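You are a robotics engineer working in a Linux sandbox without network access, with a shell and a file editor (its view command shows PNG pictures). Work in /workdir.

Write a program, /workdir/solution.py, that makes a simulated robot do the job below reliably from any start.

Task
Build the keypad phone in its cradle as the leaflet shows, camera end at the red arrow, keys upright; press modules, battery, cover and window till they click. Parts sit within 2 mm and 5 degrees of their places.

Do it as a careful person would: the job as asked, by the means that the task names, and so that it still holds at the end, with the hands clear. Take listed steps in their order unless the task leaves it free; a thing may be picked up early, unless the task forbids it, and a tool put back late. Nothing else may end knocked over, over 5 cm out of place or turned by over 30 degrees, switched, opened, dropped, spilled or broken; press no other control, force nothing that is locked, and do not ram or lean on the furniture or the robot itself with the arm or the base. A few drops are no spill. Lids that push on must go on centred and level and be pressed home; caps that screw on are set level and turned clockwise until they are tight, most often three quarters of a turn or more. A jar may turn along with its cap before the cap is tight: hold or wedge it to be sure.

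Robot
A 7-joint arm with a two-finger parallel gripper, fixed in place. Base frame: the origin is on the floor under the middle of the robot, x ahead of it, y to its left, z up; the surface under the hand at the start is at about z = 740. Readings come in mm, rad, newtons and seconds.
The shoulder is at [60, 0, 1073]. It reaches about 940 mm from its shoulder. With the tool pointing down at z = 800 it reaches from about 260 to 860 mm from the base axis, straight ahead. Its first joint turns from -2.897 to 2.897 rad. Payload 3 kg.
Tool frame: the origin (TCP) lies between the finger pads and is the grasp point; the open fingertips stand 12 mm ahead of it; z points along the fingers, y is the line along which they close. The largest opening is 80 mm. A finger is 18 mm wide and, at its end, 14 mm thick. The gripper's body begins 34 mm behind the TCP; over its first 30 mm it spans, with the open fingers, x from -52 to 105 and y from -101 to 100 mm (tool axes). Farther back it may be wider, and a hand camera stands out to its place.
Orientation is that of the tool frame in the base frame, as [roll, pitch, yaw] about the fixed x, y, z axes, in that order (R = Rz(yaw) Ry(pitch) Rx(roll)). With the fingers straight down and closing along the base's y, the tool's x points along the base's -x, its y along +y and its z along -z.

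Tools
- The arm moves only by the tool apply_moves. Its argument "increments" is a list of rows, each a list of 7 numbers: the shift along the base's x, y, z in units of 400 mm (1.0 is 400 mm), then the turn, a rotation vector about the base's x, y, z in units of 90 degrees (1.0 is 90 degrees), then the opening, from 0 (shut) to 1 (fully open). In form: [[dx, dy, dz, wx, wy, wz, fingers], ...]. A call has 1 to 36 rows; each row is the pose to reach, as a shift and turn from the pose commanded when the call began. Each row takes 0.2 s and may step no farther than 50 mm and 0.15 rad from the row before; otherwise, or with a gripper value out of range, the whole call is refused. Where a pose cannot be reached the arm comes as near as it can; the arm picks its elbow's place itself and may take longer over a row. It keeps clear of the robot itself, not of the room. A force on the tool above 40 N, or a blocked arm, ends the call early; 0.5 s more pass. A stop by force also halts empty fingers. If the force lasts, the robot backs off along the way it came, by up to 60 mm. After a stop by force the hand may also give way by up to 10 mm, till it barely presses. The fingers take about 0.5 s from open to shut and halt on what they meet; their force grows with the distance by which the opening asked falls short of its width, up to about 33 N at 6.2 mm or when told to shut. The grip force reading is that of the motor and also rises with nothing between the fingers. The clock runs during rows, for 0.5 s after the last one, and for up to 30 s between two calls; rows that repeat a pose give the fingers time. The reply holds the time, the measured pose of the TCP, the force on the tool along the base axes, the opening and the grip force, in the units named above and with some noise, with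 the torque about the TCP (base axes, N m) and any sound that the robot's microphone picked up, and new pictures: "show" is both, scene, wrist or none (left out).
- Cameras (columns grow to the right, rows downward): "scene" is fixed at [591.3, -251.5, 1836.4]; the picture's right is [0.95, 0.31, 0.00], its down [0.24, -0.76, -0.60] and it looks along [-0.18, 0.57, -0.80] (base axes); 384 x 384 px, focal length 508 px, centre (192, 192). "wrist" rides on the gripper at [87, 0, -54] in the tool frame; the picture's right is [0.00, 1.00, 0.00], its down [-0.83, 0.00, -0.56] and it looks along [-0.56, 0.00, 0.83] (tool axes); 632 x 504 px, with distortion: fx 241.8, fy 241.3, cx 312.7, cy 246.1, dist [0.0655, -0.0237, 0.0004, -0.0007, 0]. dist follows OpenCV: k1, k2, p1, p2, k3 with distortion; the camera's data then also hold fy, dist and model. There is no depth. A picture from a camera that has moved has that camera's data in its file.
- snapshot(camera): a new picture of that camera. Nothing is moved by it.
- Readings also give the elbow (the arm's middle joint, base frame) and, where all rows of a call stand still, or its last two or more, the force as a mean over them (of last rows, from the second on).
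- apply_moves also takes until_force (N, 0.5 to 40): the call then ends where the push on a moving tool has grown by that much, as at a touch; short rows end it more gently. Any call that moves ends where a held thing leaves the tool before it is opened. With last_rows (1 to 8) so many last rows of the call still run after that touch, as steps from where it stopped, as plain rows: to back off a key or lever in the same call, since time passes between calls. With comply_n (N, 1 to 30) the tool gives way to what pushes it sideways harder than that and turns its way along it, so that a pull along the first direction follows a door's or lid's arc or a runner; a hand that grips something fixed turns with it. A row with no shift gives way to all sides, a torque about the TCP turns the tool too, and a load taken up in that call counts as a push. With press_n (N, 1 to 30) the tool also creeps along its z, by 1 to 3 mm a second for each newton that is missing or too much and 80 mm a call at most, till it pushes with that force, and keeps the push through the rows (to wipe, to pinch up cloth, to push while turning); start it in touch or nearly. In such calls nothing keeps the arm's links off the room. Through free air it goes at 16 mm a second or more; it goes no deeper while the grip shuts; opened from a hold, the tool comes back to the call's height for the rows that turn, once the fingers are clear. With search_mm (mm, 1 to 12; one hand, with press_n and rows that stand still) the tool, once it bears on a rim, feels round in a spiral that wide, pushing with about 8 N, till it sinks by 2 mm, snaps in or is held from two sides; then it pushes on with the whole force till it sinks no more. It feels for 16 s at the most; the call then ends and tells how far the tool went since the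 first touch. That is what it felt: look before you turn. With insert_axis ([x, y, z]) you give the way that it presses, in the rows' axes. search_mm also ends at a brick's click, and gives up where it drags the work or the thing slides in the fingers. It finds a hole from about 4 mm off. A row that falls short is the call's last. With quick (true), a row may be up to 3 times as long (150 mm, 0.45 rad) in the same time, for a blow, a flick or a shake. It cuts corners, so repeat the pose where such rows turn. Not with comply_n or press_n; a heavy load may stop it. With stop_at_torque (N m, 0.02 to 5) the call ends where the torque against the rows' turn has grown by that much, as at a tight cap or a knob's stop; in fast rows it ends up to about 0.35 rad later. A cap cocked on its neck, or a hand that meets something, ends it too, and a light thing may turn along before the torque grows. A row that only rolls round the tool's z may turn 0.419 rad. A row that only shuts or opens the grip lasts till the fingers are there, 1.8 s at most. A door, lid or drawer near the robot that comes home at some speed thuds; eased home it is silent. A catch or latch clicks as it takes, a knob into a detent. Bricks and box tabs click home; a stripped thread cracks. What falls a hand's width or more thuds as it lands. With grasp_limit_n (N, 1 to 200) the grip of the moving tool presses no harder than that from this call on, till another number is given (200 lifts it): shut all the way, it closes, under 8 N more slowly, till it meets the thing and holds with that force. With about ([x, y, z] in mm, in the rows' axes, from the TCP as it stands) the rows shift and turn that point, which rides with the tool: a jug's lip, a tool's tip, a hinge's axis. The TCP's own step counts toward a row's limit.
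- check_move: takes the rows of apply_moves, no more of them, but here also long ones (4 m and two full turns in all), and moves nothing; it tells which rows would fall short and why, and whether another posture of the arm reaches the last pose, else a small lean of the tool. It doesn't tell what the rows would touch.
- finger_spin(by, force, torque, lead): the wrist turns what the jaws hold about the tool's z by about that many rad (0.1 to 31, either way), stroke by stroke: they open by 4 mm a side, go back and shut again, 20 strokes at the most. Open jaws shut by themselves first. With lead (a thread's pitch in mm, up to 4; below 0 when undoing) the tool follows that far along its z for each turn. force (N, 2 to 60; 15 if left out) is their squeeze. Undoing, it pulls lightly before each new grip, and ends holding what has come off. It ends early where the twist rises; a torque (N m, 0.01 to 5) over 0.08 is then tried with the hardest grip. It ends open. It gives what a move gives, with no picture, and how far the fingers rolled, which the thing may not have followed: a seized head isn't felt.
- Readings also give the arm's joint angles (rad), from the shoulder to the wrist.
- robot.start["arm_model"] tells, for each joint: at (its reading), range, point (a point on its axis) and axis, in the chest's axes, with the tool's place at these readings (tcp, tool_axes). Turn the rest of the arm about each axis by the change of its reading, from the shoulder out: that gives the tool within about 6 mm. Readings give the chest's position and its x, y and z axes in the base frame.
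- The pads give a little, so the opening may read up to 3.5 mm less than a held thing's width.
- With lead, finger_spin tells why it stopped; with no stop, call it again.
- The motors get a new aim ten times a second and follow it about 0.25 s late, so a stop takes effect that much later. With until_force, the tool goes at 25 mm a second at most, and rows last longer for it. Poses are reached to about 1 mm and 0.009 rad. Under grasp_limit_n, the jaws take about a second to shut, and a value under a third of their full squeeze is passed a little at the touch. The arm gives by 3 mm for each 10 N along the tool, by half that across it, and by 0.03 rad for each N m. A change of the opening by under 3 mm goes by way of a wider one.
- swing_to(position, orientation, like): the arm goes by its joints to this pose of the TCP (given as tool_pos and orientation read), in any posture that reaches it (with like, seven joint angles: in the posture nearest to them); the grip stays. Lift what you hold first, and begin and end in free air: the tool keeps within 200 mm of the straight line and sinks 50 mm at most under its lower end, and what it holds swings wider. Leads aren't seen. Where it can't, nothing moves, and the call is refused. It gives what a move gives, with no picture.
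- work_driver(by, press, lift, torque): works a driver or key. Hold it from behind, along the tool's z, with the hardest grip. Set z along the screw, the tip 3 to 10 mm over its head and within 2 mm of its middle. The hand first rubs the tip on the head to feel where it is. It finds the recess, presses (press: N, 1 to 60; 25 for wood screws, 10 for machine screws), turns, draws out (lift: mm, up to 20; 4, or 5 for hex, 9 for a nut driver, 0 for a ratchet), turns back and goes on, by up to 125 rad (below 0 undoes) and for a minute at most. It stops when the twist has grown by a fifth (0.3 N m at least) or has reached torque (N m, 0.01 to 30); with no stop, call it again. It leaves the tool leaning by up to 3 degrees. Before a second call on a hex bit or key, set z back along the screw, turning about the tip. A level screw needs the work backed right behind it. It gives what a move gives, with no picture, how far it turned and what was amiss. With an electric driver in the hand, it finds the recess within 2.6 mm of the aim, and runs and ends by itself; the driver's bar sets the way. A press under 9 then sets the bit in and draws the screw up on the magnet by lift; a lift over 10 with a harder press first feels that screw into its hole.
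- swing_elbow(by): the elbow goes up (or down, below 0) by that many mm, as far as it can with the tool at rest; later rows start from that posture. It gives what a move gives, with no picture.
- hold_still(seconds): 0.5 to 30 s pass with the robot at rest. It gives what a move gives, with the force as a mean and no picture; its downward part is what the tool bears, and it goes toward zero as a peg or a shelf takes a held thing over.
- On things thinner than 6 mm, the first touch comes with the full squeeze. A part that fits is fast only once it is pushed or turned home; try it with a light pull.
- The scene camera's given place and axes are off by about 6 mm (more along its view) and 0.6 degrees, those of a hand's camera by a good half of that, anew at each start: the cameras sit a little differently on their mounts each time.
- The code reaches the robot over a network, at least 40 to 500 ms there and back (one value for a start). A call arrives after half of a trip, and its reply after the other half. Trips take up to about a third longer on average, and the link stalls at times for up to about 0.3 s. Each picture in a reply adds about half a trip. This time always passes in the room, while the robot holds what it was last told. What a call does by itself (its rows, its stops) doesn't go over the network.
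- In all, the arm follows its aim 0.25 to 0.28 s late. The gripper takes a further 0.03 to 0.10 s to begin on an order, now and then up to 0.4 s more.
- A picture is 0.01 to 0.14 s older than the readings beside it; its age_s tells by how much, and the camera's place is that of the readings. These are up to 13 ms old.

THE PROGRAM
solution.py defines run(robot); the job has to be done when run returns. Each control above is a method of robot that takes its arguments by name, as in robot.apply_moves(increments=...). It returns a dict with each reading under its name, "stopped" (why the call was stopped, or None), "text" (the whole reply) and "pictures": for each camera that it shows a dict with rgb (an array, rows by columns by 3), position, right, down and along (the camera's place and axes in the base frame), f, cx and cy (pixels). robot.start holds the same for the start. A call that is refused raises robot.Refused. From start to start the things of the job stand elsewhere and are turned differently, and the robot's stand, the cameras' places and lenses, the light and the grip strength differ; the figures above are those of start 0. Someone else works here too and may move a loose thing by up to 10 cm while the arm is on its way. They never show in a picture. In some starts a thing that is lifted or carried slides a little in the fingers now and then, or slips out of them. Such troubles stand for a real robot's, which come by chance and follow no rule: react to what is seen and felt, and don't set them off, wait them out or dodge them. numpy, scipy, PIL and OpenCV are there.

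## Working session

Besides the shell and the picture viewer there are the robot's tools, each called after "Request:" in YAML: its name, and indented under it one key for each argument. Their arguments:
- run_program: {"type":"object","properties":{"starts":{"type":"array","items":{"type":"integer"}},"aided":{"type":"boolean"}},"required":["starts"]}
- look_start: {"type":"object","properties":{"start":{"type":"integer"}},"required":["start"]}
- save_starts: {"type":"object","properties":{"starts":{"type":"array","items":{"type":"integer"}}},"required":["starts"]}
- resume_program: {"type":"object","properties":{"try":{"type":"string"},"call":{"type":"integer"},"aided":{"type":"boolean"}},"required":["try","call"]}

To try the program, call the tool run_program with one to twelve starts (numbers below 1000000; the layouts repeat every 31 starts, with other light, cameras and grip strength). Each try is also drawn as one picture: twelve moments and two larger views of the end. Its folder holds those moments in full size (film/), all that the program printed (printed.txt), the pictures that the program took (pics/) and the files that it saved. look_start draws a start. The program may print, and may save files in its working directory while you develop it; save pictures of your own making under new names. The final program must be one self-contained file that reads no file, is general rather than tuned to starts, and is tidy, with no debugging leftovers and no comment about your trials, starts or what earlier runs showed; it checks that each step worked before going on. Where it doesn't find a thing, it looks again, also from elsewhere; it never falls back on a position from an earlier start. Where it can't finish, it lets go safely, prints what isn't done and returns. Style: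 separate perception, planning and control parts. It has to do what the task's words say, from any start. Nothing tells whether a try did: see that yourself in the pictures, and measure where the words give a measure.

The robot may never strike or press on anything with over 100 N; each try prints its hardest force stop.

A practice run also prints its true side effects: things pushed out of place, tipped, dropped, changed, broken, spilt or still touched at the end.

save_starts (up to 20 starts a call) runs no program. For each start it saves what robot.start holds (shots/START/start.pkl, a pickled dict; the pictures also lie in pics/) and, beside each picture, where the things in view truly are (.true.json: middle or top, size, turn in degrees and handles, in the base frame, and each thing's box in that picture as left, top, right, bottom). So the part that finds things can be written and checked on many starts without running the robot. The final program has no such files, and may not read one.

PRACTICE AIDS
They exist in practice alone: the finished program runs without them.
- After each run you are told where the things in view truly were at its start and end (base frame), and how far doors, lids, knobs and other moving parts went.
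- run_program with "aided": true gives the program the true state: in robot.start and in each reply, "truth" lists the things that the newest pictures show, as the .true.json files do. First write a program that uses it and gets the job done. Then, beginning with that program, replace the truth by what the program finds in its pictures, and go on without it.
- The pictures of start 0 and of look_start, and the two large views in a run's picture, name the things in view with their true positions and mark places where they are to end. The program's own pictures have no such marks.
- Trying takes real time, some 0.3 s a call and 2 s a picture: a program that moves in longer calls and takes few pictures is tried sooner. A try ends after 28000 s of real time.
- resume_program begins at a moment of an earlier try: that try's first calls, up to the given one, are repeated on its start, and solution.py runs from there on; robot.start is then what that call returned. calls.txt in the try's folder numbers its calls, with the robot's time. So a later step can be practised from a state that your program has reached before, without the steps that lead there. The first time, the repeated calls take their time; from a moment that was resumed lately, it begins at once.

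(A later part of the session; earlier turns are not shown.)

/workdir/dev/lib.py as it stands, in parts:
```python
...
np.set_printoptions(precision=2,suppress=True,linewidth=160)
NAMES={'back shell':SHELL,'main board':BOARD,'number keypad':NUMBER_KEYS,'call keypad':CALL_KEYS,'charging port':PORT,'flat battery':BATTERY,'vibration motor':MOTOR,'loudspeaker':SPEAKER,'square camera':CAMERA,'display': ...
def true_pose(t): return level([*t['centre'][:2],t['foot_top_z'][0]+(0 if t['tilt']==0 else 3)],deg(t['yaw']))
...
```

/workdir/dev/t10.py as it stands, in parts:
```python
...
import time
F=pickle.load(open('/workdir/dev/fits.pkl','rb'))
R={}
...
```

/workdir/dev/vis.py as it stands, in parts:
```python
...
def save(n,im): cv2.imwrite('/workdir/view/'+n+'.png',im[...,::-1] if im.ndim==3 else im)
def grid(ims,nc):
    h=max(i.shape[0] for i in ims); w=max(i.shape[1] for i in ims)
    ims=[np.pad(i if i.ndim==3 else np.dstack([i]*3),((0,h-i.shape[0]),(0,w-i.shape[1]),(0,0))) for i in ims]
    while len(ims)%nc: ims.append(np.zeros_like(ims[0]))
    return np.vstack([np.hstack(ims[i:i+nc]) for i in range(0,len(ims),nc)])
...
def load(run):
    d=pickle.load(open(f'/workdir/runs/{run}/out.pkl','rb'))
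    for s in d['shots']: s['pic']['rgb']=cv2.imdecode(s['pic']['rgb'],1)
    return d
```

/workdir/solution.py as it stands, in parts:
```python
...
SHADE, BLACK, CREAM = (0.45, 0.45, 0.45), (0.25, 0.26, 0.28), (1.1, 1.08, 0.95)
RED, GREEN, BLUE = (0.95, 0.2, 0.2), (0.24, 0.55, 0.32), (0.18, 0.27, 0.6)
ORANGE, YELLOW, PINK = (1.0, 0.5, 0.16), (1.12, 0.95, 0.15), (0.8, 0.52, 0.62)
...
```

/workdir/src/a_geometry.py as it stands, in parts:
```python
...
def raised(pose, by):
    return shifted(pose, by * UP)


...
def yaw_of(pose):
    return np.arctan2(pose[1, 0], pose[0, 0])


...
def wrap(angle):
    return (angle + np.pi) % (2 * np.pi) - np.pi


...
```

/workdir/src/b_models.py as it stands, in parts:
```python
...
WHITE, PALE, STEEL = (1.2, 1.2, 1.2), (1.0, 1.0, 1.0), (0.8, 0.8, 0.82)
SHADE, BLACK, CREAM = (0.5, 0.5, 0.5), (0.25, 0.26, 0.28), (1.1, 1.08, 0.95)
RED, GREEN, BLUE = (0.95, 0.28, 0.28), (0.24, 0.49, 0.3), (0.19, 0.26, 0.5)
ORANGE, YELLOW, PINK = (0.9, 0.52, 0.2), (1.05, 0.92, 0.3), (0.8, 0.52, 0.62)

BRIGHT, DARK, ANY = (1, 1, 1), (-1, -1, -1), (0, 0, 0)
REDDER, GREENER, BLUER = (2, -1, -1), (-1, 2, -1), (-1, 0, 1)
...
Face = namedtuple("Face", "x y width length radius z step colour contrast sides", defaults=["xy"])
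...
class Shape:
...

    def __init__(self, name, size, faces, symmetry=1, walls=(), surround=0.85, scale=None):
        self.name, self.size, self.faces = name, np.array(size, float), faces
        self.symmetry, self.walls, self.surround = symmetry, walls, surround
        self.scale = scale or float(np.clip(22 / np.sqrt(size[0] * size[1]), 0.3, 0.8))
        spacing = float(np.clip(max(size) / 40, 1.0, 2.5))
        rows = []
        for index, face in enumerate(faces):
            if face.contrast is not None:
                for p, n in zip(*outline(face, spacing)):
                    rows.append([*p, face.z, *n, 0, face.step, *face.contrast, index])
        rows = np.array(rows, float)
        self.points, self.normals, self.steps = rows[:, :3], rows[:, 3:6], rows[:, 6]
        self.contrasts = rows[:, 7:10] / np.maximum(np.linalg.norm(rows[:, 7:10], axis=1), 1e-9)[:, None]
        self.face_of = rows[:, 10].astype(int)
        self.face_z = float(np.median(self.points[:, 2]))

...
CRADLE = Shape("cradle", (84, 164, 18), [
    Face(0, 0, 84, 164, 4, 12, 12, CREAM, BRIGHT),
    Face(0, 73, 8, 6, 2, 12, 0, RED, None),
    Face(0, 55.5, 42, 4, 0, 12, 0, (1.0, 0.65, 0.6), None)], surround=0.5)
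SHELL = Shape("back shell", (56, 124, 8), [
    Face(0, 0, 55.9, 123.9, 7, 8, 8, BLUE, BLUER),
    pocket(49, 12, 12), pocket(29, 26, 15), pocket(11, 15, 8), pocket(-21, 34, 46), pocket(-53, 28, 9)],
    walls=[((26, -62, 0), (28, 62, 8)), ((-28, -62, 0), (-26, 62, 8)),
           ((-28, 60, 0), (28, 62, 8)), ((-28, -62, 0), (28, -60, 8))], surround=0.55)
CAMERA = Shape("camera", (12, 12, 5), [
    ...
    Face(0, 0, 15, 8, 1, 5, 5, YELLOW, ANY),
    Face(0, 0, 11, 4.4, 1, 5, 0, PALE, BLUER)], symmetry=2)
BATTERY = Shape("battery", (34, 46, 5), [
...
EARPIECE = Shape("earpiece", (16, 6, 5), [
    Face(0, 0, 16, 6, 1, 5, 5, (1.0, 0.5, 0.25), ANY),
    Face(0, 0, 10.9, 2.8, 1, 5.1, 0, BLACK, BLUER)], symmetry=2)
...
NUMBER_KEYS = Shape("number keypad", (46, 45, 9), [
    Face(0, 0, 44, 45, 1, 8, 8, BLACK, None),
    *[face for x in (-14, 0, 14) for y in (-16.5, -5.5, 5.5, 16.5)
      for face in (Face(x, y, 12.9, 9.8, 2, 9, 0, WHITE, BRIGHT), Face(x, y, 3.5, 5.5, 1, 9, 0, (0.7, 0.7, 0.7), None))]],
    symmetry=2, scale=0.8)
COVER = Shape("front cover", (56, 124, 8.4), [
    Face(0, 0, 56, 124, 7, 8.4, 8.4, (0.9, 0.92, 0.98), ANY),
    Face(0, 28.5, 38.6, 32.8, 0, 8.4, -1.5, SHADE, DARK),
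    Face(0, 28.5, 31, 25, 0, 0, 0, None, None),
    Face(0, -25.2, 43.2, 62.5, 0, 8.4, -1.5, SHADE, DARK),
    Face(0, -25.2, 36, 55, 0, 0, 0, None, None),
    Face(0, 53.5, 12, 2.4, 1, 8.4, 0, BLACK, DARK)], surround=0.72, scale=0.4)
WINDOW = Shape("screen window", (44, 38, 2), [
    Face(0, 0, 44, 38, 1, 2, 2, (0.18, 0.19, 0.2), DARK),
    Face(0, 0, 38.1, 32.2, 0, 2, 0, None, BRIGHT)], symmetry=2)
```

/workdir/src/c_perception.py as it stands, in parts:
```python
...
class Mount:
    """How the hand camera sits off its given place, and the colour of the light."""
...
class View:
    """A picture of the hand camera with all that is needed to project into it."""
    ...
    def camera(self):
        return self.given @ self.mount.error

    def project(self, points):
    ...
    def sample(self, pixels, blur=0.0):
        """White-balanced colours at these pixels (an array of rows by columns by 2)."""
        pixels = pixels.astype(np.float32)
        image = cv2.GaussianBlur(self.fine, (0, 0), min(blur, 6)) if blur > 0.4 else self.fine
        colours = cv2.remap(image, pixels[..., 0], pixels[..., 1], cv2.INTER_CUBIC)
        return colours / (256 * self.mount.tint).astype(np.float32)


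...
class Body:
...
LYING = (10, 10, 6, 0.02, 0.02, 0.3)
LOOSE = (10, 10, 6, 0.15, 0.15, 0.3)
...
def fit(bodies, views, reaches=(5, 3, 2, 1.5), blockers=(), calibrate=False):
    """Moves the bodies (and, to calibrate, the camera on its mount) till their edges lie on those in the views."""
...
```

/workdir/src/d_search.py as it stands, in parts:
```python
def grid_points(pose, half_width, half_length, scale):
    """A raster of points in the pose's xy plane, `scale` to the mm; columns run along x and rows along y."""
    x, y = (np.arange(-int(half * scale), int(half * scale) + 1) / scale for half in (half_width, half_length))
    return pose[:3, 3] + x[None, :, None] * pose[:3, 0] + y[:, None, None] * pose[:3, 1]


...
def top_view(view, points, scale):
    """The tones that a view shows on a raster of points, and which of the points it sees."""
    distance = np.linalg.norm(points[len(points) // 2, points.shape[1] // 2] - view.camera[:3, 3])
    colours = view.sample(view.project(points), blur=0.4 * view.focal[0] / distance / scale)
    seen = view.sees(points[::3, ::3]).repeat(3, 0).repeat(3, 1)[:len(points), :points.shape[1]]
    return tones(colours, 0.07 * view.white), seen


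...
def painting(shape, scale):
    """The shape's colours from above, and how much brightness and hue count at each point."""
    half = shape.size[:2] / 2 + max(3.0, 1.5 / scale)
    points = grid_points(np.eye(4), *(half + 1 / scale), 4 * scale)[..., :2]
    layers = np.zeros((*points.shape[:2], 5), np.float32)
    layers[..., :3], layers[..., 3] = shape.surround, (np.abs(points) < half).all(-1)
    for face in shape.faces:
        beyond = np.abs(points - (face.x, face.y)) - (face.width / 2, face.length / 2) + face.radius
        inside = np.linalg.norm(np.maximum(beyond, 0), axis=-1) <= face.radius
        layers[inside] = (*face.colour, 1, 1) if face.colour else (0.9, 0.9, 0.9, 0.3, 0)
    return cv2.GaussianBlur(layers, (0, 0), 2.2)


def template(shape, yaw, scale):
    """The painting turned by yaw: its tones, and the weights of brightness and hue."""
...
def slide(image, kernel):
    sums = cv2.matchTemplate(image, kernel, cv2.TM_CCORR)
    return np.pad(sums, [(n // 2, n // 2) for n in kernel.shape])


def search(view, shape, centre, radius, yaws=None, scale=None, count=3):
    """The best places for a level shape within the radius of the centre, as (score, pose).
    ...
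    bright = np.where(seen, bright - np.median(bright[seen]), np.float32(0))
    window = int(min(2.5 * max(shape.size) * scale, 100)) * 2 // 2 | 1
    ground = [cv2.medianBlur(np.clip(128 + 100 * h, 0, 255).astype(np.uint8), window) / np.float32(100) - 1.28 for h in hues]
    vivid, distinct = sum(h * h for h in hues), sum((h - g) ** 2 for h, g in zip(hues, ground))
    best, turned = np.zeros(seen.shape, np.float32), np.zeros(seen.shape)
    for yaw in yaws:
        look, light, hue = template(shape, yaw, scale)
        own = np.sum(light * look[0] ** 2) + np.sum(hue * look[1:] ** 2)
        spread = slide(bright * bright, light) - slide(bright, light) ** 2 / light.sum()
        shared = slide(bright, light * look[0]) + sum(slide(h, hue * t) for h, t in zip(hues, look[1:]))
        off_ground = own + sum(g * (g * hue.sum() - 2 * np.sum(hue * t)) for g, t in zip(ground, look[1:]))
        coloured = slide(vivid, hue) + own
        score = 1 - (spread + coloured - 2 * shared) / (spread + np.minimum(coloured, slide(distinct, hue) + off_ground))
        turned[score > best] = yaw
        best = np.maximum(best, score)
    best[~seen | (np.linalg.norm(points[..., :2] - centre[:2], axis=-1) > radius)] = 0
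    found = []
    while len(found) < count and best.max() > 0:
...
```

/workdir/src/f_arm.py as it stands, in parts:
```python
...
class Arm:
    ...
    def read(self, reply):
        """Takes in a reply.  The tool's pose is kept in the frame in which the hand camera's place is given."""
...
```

```bash
cd /workdir/dev; cat > t13.py <<'E'
from lib import *
F=pickle.load(open('/workdir/dev/fits.pkl','rb'))
ims=[]
for run,(err,tint,poses) in list(F.items())[:4]:
    d=load(run); m=Mount(); m.tint=tint
    V=[View(s['pic'],s['gap'],m) for s in d['shots'][1:4]]
    for n in('vibration motor','number keypad'):
        sh=NAMES[n]
        for v in V:
            c=search(v,sh,poses[n][:3,3],12,count=1)
            if c:
                im=np.clip(v.sample(v.project(grid_points(raised(c[0][1],sh.face_z),30,30,3.5)))[::-1],0,255).astype(np.uint8).copy()
                cv2.putText(im,'%.2f %d'%(c[0][0],np.linalg.norm(v.camera[:2,3]-poses[n][:2,3])),(5,15),0,.5,(255,0,255)); ims.append(im)
save('a',np.vstack([cv2.resize(grid(ims,6),None,fx=1,fy=1)]))
save('b',grid([v.rgb for v in V],2))
E
python3 t13.py
```

```text
(no output)
```

View /workdir/view/a.png

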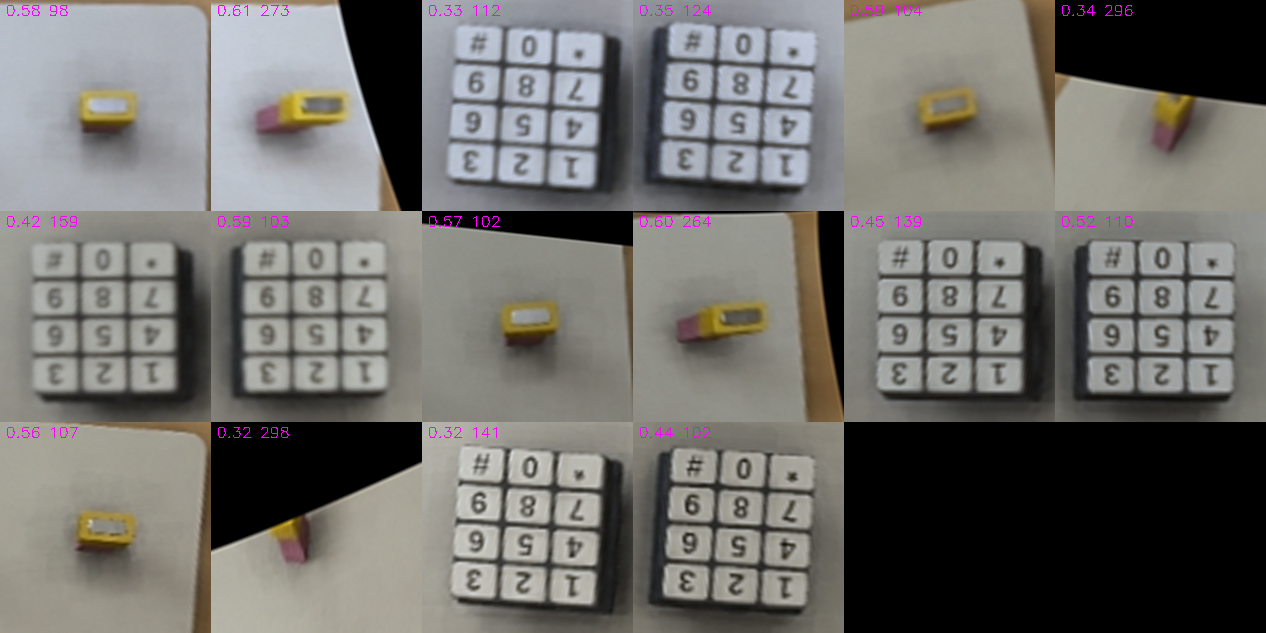

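View /workdir/view/b.png

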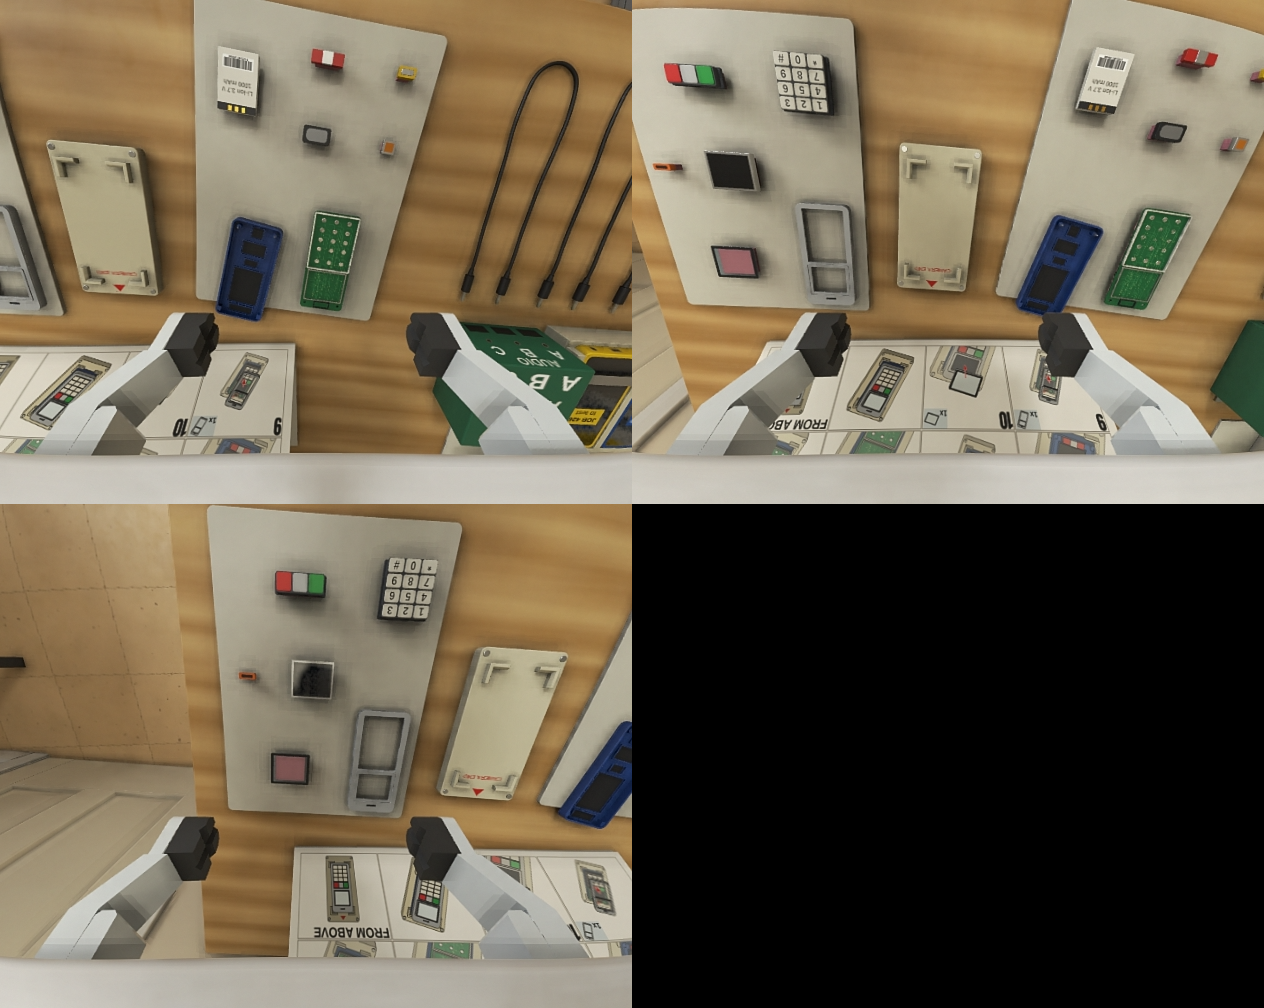

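```bash
cd /workdir; python3 - <<'E'
s=open('src/d_search.py').read()
s=s.replace("(0, 0), 2.2)","(0, 0), 3)").replace("blur=0.4 *","blur=0.6 *")
open('src/d_search.py','w').write(s)
s=open('src/b_models.py').read()
s=s.replace("(0.9, 0.52, 0.2), (1.05, 0.92, 0.3)","(0.92, 0.5, 0.14), (1.05, 0.85, 0.03)")
s=s.replace("(1.0, 0.5, 0.25), ANY","(1.0, 0.42, 0.14), ANY").replace("RED, GREEN, BLUE = (0.95, 0.28, 0.28)","RED, GREEN, BLUE = (0.95, 0.2, 0.2)")
s=s.replace("Face(0, 0, 44, 45, 1, 8, 8, BLACK, None)","Face(0, 0, 45, 46, 1, 8, 8, BLACK, None)").replace("12.9, 9.8, 2, 9, 0, WHITE","12.9, 9.8, 2, 9, 0, (1.1, 1.1, 1.1)")
s=s.replace("Face(0, 0, 11, 4.4, 1, 5, 0, PALE, BLUER)","Face(0, 0, 11, 4.4, 1, 5, 0, STEEL, BLUER)")
open('src/b_models.py','w').write(s)
E
cd dev; python3 t10.py
```

```text
010_start10 [1.15 1.03 0.83] cradle [(0.76, array([415., 487.]), -45), (0.62, array([505.,  64.]), 38), (0.49, array([282., 367.]), -45)] [388. 448.]
25.739551305770874
010_start0 [1.08 1.01 0.92] cradle [(0.81, array([453., 526.]), -45), (0.58, array([196., 666.]), -60), (0.42, array([203., 582.]), 30)] [414. 501.]
27.909464836120605
010_start4 [1.09 1.   0.9 ] cradle [(0.81, array([450., 519.]), -45), (0.49, array([727., 609.]), -45), (0.48, array([597., 156.]), -135)] [412. 509.]
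26.993760347366333
010_start7 [1.04 1.01 0.95] cradle [(0.77, array([484., 483.]), -45), (0.51, array([557.,  93.]), 45), (0.51, array([730., 586.]), -45)] [456. 464.]
27.881741762161255
010_start18 [1.11 1.   0.88] cradle [(0.78, array([549., 486.]), -45), (0.59, array([292., 619.]), -45), (0.47, array([646., 736.]), -45)] [523. 478.]
28.544240474700928
010_start29 [1.03 1.01 0.96] cradle [(0.8, array([381., 520.]), -45), (0.55, array([588., 680.]), -45), (0.49, array([138., 640.]), 128)] [357. 500.]
25.15336585044861
      back shell 0.88/0.35   -4 eypad | 0.91/0.31   -3   -   | 0.90/0.38    4   -   | 0.91/0.34   -3   -   | 0.89/0.31   -4 shell | 0.93/0.24   -0   -  
      main board 0.92/0.50    1   -   | 0.95/0.52    1 board | 0.93/0.53   -4   -   | 0.93/0.54    4   -   | 0.93/0.53    4   -   | 0.91/0.50    3   -  
   number keypad 0.00/0.42   54 eypad | 0.60/0.40   -0 eypad | 0.51/0.41    0 eypad | 0.47/0.35    4 ttery | 0.43/0.37    5 cover | 0.50/0.33   -4 ttery
     call keypad 0.75/0.63    4 eypad | 0.79/0.61   -0 eypad | 0.78/0.62    0 eypad | 0.75/0.68    4 eypad | 0.78/0.68    5 eypad | 0.81/0.63   -4 eypad
   charging port 0.82/0.56   10  port | 0.86/0.57    3  port | 0.87/0.60    5   -   | 0.85/0.61   -5   -   | 0.84/0.60   -5  port | 0.84/0.57   -6  port
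    flat battery 0.83/0.77    1   -   | 0.85/0.76   -3 cover | 0.86/0.74   -5   -   | 0.83/0.76    4 cover | 0.84/0.75    4 cover | 0.90/0.79    3 cover
 vibration motor 0.56/0.66    1   -   | 0.00/0.71   57   -   | 0.00/0.73   41  port | 0.00/0.71   49  port | 0.00/0.74   49  port | 0.00/0.72   48   -  
     loudspeaker 0.52/0.50   -8 cover | 0.77/0.47    3 cover | 0.63/0.44    5 splay | 0.66/0.47   -5 splay | 0.74/0.47   -5 cover | 0.67/0.45   -6 cover
   square camera 0.83/0.73    1   -   | 0.91/0.72   12   -   | 0.86/0.76   -5   -   | 0.92/0.73    4   -   | 0.91/0.74    4   -   | 0.84/0.73    3 piece
         display 0.92/0.68   -0 eaker | 0.91/0.63    4 eaker | 0.90/0.64   -4 eaker | 0.86/0.65    8 eaker | 0.89/0.64    1 eaker | 0.89/0.60   -8 eaker
        earpiece 0.85/0.71    9   -   | 0.86/0.72   -5 ttery | 0.87/0.73    5  port | 0.87/0.74   -1   -   | 0.85/0.76  -12 piece | 0.85/0.75    2 ttery
     front cover 0.67/0.34    0   -   | 0.44/0.13   -2 indow | 0.32/0.16    1 eypad | 0.59/0.11   -1 shell | 0.58/0.22    2 cover | 0.28/0.10   -1 eypad
   screen window 0.87/0.61    0 cover | 0.70/0.45    4 cover | 0.77/0.39   -4 ttery | 0.63/0.44    8 cover | 0.76/0.52    1 cover | 0.59/0.48   -7 cover
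```

```bash
cd /workdir/dev; cat > t14.py <<'E'
from lib import *
F=pickle.load(open('/workdir/dev/fits.pkl','rb'))
ims=[]
for run in ['010_start4','010_start10']:
    err,tint,poses=F[run]
    d=load(run); m=Mount(); m.tint=tint; m.error=err
    V=[View(s['pic'],s['gap'],m) for s in d['shots'][1:4]]
    for n in('vibration motor','loudspeaker','number keypad'):
        sh=NAMES[n]; v=min(V,key=lambda v:np.linalg.norm(v.camera[:2,3]-poses[n][:2,3]))
        look,light,hue=template(sh,0,sh.scale); h,w=np.array(light.shape)//2
        im,_=top_view(v,grid_points(raised(poses[n],sh.face_z),(w+.01)/sh.scale,(h+.01)/sh.scale,sh.scale),sh.scale)
        im[0]-=np.average(im[0],weights=light)
        if n=='vibration motor':
            for k in range(3): print(im[k][:,w],'\n',look[k][:,w])
        t=np.vstack([np.hstack(list(im)),np.hstack(list(look*[light,hue,hue]))]); ims.append(cv2.resize(np.clip(128+100*t,0,255).astype(np.uint8),(600,300),interpolation=0))
save('a',grid(ims,2))
E
python3 t14.py
```

```text
[ 0.23  0.18  0.12  0.07  0.16  0.35  0.37  0.29 -0.02 -0.29 -0.86 -0.86 -0.87] 
 [ 0.08  0.08  0.05 -0.08 -0.1   0.01  0.03  0.01 -0.1  -0.08  0.05  0.08  0.08]
[ 0.05  0.05  0.13  0.45  0.37  0.03 -0.03  0.07  0.59  1.02  1.14  0.51  0.3 ] 
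 [ 0.    0.01  0.12  0.6   0.6   0.11 -0.01  0.11  0.6   0.6   0.12  0.01  0.  ]
[ 0.03  0.02  0.06  0.21  0.17  0.03  0.01  0.03  0.26  0.48  0.44 -0.08 -0.15] 
 [ 0.    0.    0.05  0.28  0.28  0.04 -0.01  0.04  0.28  0.28  0.05  0.    0.  ]
[ 0.22  0.17  0.14  0.1   0.14  0.27  0.31  0.25  0.01 -0.28 -0.83 -0.86 -0.77] 
 [ 0.08  0.08  0.05 -0.08 -0.1   0.01  0.03  0.01 -0.1  -0.08  0.05  0.08  0.08]
[-0.05 -0.05  0.04  0.34  0.3  -0.05 -0.13 -0.02  0.46  0.87  1.01  0.44  0.16] 
 [ 0.    0.01  0.12  0.6   0.6   0.11 -0.01  0.11  0.6   0.6   0.12  0.01  0.  ]
[-0.01 -0.01  0.02  0.15  0.14 -0.01 -0.04 -0.01  0.2   0.42  0.39 -0.09 -0.13] 
 [ 0.    0.    0.05  0.28  0.28  0.04 -0.01  0.04  0.28  0.28  0.05  0.    0.  ]
```

View /workdir/view/a.png

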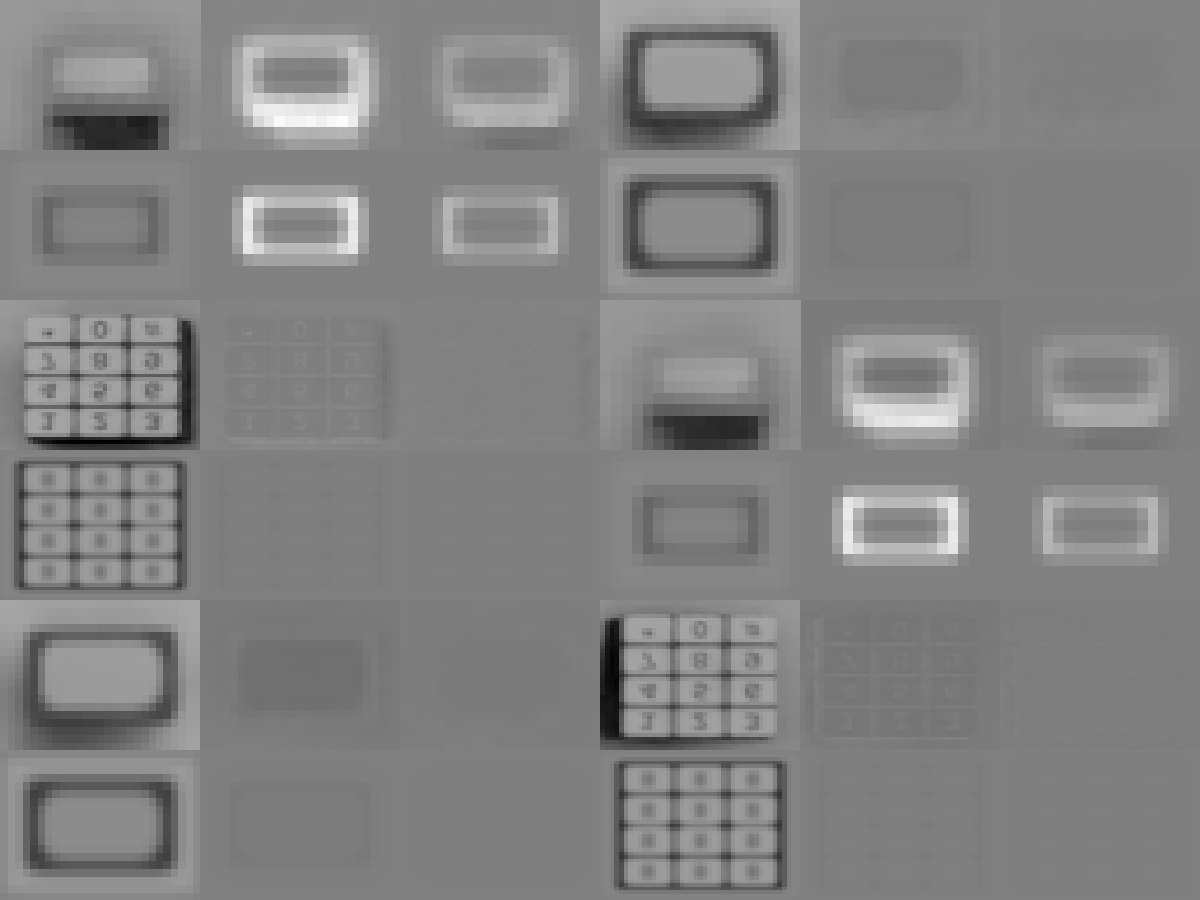

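```bash
cd /workdir; python3 - <<'E'
s=open('src/d_search.py').read()
s=s.replace("shape.surround, (np.abs(points) < half).all(-1)","shape.surround, 0.2 * (np.abs(points) < half).all(-1)")
s=s.replace("(0.9, 0.9, 0.9, 0.3, 0)","(0.9, 0.9, 0.9, 0.2, 0)")
s=s.replace("        spread = slide(bright * bright, light) - slide(bright, light) ** 2 / light.sum()\n","        spread = slide(bright * bright, light) - slide(bright, light) ** 2 / light.sum() + slide(distinct, light - hue)\n")
open('src/d_search.py','w').write(s)
s=open('src/b_models.py').read()
s=s.replace("(0.92, 0.5, 0.14), (1.05, 0.85, 0.03)","(0.92, 0.5, 0.14), (1.05, 0.85, 0.08)").replace("Face(0, 0, 11, 4.4, 1, 5, 0, STEEL, BLUER)","Face(0, 0, 11, 4.4, 1, 5, 0, (0.9, 0.9, 0.9), BLUER)")
s=s.replace("Face(0, 0, 45, 46, 1, 8, 8, BLACK, None)","Face(0, 0, 42, 44, 1, 8, 8, BLACK, None)")
open('src/b_models.py','w').write(s)
E
cd dev; python3 t10.py
```

```text
010_start10 [1.15 1.03 0.83] cradle [(0.66, array([502.,  67.]), 38), (0.59, array([415., 487.]), -45), (0.52, array([448., 131.]), 45)] [388. 448.]
27.006329774856567
010_start0 [1.08 1.01 0.92] cradle [(0.64, array([453., 526.]), -45), (0.57, array([196., 666.]), -60), (0.44, array([ 29., 562.]), 45)] [414. 501.]
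28.47241711616516
010_start4 [1.09 1.   0.9 ] cradle [(0.66, array([450., 519.]), -45), (0.53, array([593., 159.]), -128), (0.42, array([640., 333.]), -68)] [412. 509.]
26.53264594078064
010_start7 [1.04 1.01 0.95] cradle [(0.55, array([484., 483.]), -45), (0.51, array([557.,  93.]), 45), (0.37, array([730., 583.]), -45)] [456. 464.]
25.683374166488647
010_start18 [1.11 1.   0.88] cradle [(0.62, array([549., 486.]), -45), (0.51, array([292., 619.]), 128), (0.39, array([389., 756.]), -53)] [523. 478.]
27.830836057662964
010_start29 [1.03 1.01 0.96] cradle [(0.6, array([381., 520.]), -45), (0.44, array([508., 193.]), -128), (0.4, array([588., 680.]), -45)] [357. 500.]
27.515348434448242
      back shell 0.89/0.34   -4   -   | 0.92/0.31   -3   -   | 0.89/0.38    4   -   | 0.91/0.34   -3   -   | 0.89/0.29   -4 eaker | 0.93/0.22   -0   -  
      main board 0.92/0.52    1   -   | 0.95/0.55    1   -   | 0.93/0.55   -4   -   | 0.92/0.57    4   -   | 0.92/0.54    4   -   | 0.91/0.52    3   -  
   number keypad 0.23/0.45    4 eypad | 0.60/0.34   -0 eypad | 0.57/0.35    0 eypad | 0.00/0.44   44 eypad | 0.41/0.40    5 eypad | 0.46/0.32   -4 eypad
     call keypad 0.85/0.65    4 eypad | 0.87/0.67   -0 eypad | 0.88/0.68    0 eypad | 0.87/0.70    4 eypad | 0.87/0.70    5 eypad | 0.88/0.67    6 eypad
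   charging port 0.87/0.56   10   -   | 0.90/0.58    3  port | 0.91/0.60    5  port | 0.90/0.61   -5   -   | 0.89/0.61   -5  port | 0.88/0.57   -6  port
    flat battery 0.87/0.80    1   -   | 0.89/0.80   -3 cover | 0.89/0.77   -5   -   | 0.87/0.79    4 cover | 0.88/0.79    4 cover | 0.92/0.81    3 cover
 vibration motor 0.66/0.67    1   -   | 0.73/0.70  -10   -   | 0.67/0.72   -4  port | 0.73/0.70    4  port | 0.72/0.72    4  port | 0.74/0.69    3   -  
     loudspeaker 0.63/0.52   -8 eypad | 0.81/0.45    3 eypad | 0.71/0.46    5 eypad | 0.73/0.39   -5 ttery | 0.78/0.45   -5 eypad | 0.72/0.41   -6 eypad
   square camera 0.88/0.73    1   -   | 0.93/0.73   12   -   | 0.92/0.77   -5   -   | 0.95/0.74    4 piece | 0.95/0.76    4   -   | 0.88/0.73    3  port
         display 0.92/0.64   -0 eaker | 0.90/0.58    4 eaker | 0.89/0.59   -4 eaker | 0.85/0.59    8 eaker | 0.89/0.60    1 eaker | 0.85/0.56   -8 eaker
        earpiece 0.86/0.70    9   -   | 0.88/0.70   -5 ttery | 0.89/0.73    5  port | 0.88/0.72   -1  port | 0.85/0.75  -12 piece | 0.86/0.71    2   -  
     front cover 0.69/0.36    0   -   | 0.49/0.18   -2 indow | 0.37/0.17    1 indow | 0.63/0.15   -1 shell | 0.64/0.27    2 cover | 0.30/0.13   -1 indow
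   screen window 0.78/0.60    0 cover | 0.61/0.43    4 ttery | 0.68/0.43   -4 ttery | 0.57/0.44    8 ttery | 0.68/0.48    1 cover | 0.49/0.45   -7 cover
```

```bash
cd /workdir; cat >> src/d_search.py <<'E'
def candidates(view, shape, centre, radius, spread, count=3):
    """Places where the view may show the shape, each fitted to the edges there and rated from 0 to 1."""
    bodies = []
    for _, pose in search(view, shape, centre, radius, count=count):
        yaws = yaw_of(pose) + np.linspace(-1, 1, 5) * min(0.2, 3 / shape.scale / max(shape.size))
        for score, pose in search(view, shape, pose[:3, 3], 2 / shape.scale, yaws, 1.6 * shape.scale, count=1):
            body, = fit([Body(shape, pose, spread)], [view], (3, 2, 1.5))
            body.rating = np.sqrt(score * body.match)
            bodies.append(body)
    return bodies


E
python3 - <<'E'
s=open('src/d_search.py').read()
s=s.replace("shape.surround, 0.2 * (np.abs","shape.surround[0], shape.surround[1] * (np.abs")
s=s.replace("slide(distinct, light - hue)","slide(distinct, np.minimum(light - hue, 0.2))")
open('src/d_search.py','w').write(s)
s=open('src/b_models.py').read()
s=s.replace("surround=0.85","surround=(0.85, 0.2)").replace("surround=0.5)","surround=(0.5, 1.0))").replace("surround=0.55","surround=(0.55, 0.2)").replace("surround=0.72","surround=(0.72, 0.3)")
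s=s.replace("Face(0, 0, 38.1, 32.2, 0, 2, 0, None, BRIGHT)], symmetry=2)","Face(0, 0, 38.1, 32.2, 0, 2, 0, None, BRIGHT)], symmetry=2, surround=(0.8, 0.7))")
open('src/b_models.py','w').write(s)
E
cat > dev/t10.py <<'E'
from lib import *
import time
F=pickle.load(open('/workdir/dev/fits.pkl','rb'))
R={}
for run,(err,tint,poses) in F.items():
    d=load(run); m=Mount(); m.tint=tint
    V=[View(s['pic'],s['gap'],m) for s in d['shots'][:4]]
    t=time.time()
    c=candidates(V[0],CRADLE,np.r_[V[0].camera[:2,3],740],330,LYING); print(run,tint,'cradle',[(round(b.rating,2),b.pose[:2,3].round(),round(np.degrees(yaw_of(b.pose)))) for b in c],d['mid'][:2].round())
    for n,sh in NAMES.items():
        z=744 if sh in(SHELL,COVER) else 754
        C=[]
        for v in V[1:]: C+=[(b.rating,b.pose) for b in candidates(v,sh,np.r_[v.camera[:2,3],z],230,LOOSE if z<750 else LYING)]
        good=[(s,p) for s,p in C if np.linalg.norm(p[:2,3]-poses[n][:2,3])<14]; bad=[(s,p) for s,p in C if np.linalg.norm(p[:2,3]-poses[n][:2,3])>=14]
        g=max(good,key=lambda x:x[0]) if good else (0,np.eye(4)); b=max(bad,key=lambda x:x[0]) if bad else (0,np.eye(4))
        near=min(poses,key=lambda k:np.linalg.norm(poses[k][:2,3]-b[1][:2,3]))
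        dy=wrap((yaw_of(g[1])-yaw_of(poses[n]))*sh.symmetry)/sh.symmetry
        R.setdefault(n,[]).append('%.2f/%.2f %4.0f %s'%(g[0],b[0],np.degrees(dy),near[-5:] if np.linalg.norm(poses[near][:2,3]-b[1][:2,3])<60 else '  -  '))
    print(time.time()-t)
for n,r in R.items(): print('%16s'%n,' | '.join(r))
E
cd dev; python3 t10.py
```

```text
010_start10 [1.15 1.03 0.83] cradle [(np.float64(0.78), array([414., 484.]), -45), (np.float64(0.09), array([501.,  64.]), 36), (np.float64(0.43), array([280., 372.]), -46)] [388. 448.]
33.04558324813843
010_start0 [1.08 1.01 0.92] cradle [(np.float64(0.87), array([453., 526.]), -45), (np.float64(0.7), array([202., 665.]), -57), (np.float64(0.48), array([204., 587.]), 33)] [414. 501.]
33.021193504333496
010_start4 [1.09 1.   0.9 ] cradle [(np.float64(0.87), array([451., 520.]), -45), (np.float64(0.34), array([728., 608.]), -48), (np.float64(0.0), array([590., 158.]), -132)] [412. 509.]
38.813979387283325
010_start7 [1.04 1.01 0.95] cradle [(np.float64(0.88), array([484., 484.]), -45), (np.float64(0.38), array([723., 580.]), -44), (np.float64(0.06), array([559.,  87.]), 43)] [456. 464.]
37.23462104797363
010_start18 [1.11 1.   0.88] cradle [(np.float64(0.85), array([551., 486.]), -45), (np.float64(0.7), array([292., 618.]), -49), (np.float64(0.46), array([644., 735.]), -43)] [523. 478.]
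33.310633420944214
010_start29 [1.03 1.01 0.96] cradle [(np.float64(0.87), array([383., 523.]), -45), (np.float64(0.37), array([589., 681.]), -42), (np.float64(0.57), array([143., 637.]), 132)] [357. 500.]
36.71263384819031
      back shell 0.89/0.35   -0 shell | 0.94/0.34    1 shell | 0.92/0.45   -1 shell | 0.95/0.33   -0   -   | 0.95/0.30    0 shell | 0.95/0.29    0 shell
      main board 0.94/0.35    0   -   | 0.90/0.43   -0 board | 0.96/0.31   -0   -   | 0.96/0.29   -0   -   | 0.94/0.36    0 board | 0.73/0.48    0 board
   number keypad 0.48/0.68    0 eypad | 0.83/0.38    0 eypad | 0.80/0.41   -0 eypad | 0.00/0.69   44 eypad | 0.57/0.70    0 eypad | 0.73/0.59    0 eypad
     call keypad 0.92/0.47    0 eypad | 0.93/0.53    0 eypad | 0.94/0.54   -0 eypad | 0.93/0.53    0 eypad | 0.94/0.52    0 eypad | 0.93/0.51    0 eypad
   charging port 0.88/0.50    0  port | 0.90/0.46    0  port | 0.95/0.47   -1 eypad | 0.92/0.58    0   -   | 0.95/0.57    0  port | 0.92/0.47    0  port
    flat battery 0.91/0.59    0   -   | 0.95/0.65    0 eypad | 0.92/0.63   -0 cover | 0.95/0.62   -0 cover | 0.92/0.59    0 cover | 0.90/0.72    0 eypad
 vibration motor 0.81/0.27    1   -   | 0.83/0.14    1   -   | 0.00/0.49   41 cover | 0.83/0.20   -0  port | 0.84/0.24    1   -   | 0.80/0.46    1 cover
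     loudspeaker 0.88/0.62    1 eypad | 0.92/0.62    0 eypad | 0.90/0.58   -0 eypad | 0.92/0.60   -0 eypad | 0.92/0.58    0 eypad | 0.89/0.63   -0 eypad
   square camera 0.92/0.64    1  port | 0.84/0.57   -0 piece | 0.95/0.61    0 piece | 0.89/0.69   -0 piece | 0.89/0.60   -2   -   | 0.86/0.68    1 piece
         display 0.93/0.51    0 eypad | 0.93/0.46    0 eypad | 0.93/0.50   -0 eaker | 0.88/0.48    0 shell | 0.91/0.44    0 shell | 0.88/0.49   -0 cover
        earpiece 0.71/0.55    1 motor | 0.75/0.38   -0 eypad | 0.73/0.55   -1   -   | 0.85/0.52   -1 shell | 0.85/0.50    2 eypad | 0.77/0.51   -1 cover
     front cover 0.86/0.40    0 cover | 0.79/0.30    0 indow | 0.68/0.26   -0 eypad | 0.86/0.30   -0 shell | 0.88/0.47    0 cover | 0.65/0.30    0 shell
   screen window 0.88/0.61    0 cover | 0.84/0.56    0 cover | 0.91/0.56   -1 ttery | 0.88/0.55   -0 cover | 0.86/0.55    0 cover | 0.71/0.58    0 cover
```

```bash
cd /workdir; python3 - <<'E'
import json,glob,numpy as np,pickle
from collections import defaultdict
H=defaultdict(set)
for s in range(31):
    T={}
    for f in glob.glob(f'shots/{s}/pics/*.true.json'):
        for t in json.load(open(f))['things']:
            H[t['name']].add((tuple(t.get('foot_top_z',())),tuple(t.get('size',()))))
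for k,v in H.items(): print(k,sorted(v)[:4])
d=pickle.load(open('shots/0/start.pkl','rb'))
print(d['arm_model']); print({k:v for k,v in d.items() if k not in('pictures','arm_model','text','truth')})
E
grep -rn "check_move" dev/ex*.py | head -3; grep -rn -i "fall\|short\|reach" runs/00*/printed.txt | head -8 | cut -c1-400
```

```text
back shell [((740.0, 753.0), (56.0, 124.0, 13.0)), ((740.0, 759.0), (56.0, 124.0, 13.0)), ((740.0, 760.0), (56.0, 124.0, 13.0)), ((740.0, 761.0), (56.0, 124.0, 13.0))]
main board [((754.0, 758.0), (51.0, 119.0, 4.0))]
number keypad [((754.0, 763.0), (46.0, 45.0, 9.0))]
call keypad [((754.0, 763.0), (46.0, 16.0, 9.0))]
charging port [((754.0, 759.0), (28.0, 9.0, 5.0))]
flat battery [((754.0, 759.0), (34.0, 46.0, 5.0))]
loudspeaker [((754.0, 759.0), (26.0, 15.0, 5.0))]
square camera [((754.0, 759.0), (12.0, 12.0, 5.0))]
display [((754.0, 760.0), (42.0, 36.0, 6.0))]
earpiece [((754.0, 759.0), (16.0, 6.0, 5.0))]
front cover [((740.0, 755.0), (56.0, 124.0, 10.0)), ((740.0, 756.0), (56.0, 124.0, 10.0)), ((740.0, 757.0), (56.0, 124.0, 10.0)), ((740.0, 758.0), (56.0, 124.0, 10.0))]
screen window [((754.0, 756.0), (44.0, 38.0, 2.0))]
parts board [((740.0, 754.0), (220.0, 300.0, 14.0))]
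vibration motor [((754.0, 759.0), (15.0, 8.0, 5.0))]
black audio lead [((), ())]
leaflet [((740.0, 1005.0), (420.0, 193.0, 265.0))]
{'at': [0.99257, -0.03979, 0.0356, 2.1752, 0.0014, 1.00601, 1.0273], 'range': [[-2.86234, 2.86234], [-1.72788, 1.72788], [-2.86234, 2.86234], [0.10472, 3.03687], [-2.86234, 2.86234], [-0.57596, 3.12414], [-3.64774, 2.07694]], 'point': [[60.0, 0.0, 0.0], [60.0, 0.0, 0.0], [53.1, -10.5, 315.8], [95.7, 60.1, 319.0], [286.2, 375.5, 183.2], [286.2, 375.5, 183.2], [331.8, 450.9, 76.3]], 'axis': [[0.0, 0.0, 1.0], [-0.8374, 0.5466, 0.0], [-0.0217, -0.0333, 0.9992], [-0.8563, 0.5165, -0.0014], [0.437, 0.723, -0.5351], [-0.8559, 0.5172, -0.0002], [0.0003, 0.0001, -1.0]], 'slides': [False, False, False, False, False, False, False], 'tcp': [331.8, 450.9, -23.7], 'tool_axes': [[-1.0, 0.0001, -0.0003], [0.0001, 1.0, 0.0001], [0.0003, 0.0001, -1.0]]}
{'stopped': None, 'time_s': 0.0, 'tool_pos': [331.6, 450.9, 1049.2], 'orientation': [-3.141, 0.0, -3.142], 'contact_force': [-0.1, -0.3, 0.6], 'moment': [0.0, -0.03, -0.03], 'finger_gap': 80.1, 'gripper_force': 0.1, 'joint angles': [0.993, -0.04, 0.035, 2.175, 0.002, 1.005, 1.028], 'elbow': [93.3, 58.9, 1392.8], 'chest position': [0.0, -0.1, 1073.2], 'chest axes': [[1.0, 0.0, 0.0], [0.0, 1.0, 0.0], [0.0, 0.0, 1.0]]}
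runs/005_start10/printed.txt:2:STOP None ['out of reach, approached as far as the arm can: row 4 (row 4: the arm is stretched; short by 31.0 mm and 0.0 rad)']
runs/005_start10/printed.txt:4:STOP None ['out of reach, approached as far as the arm can: row 1 (row 1: the arm is stretched; short by 30.0 mm and 0.0 rad)']
runs/005_start10/printed.txt:18:STOP None ['out of reach, approached as far as the arm can: row 3 (row 3: the arm is stretched; short by 12.0 mm and 0.0 rad)']
```

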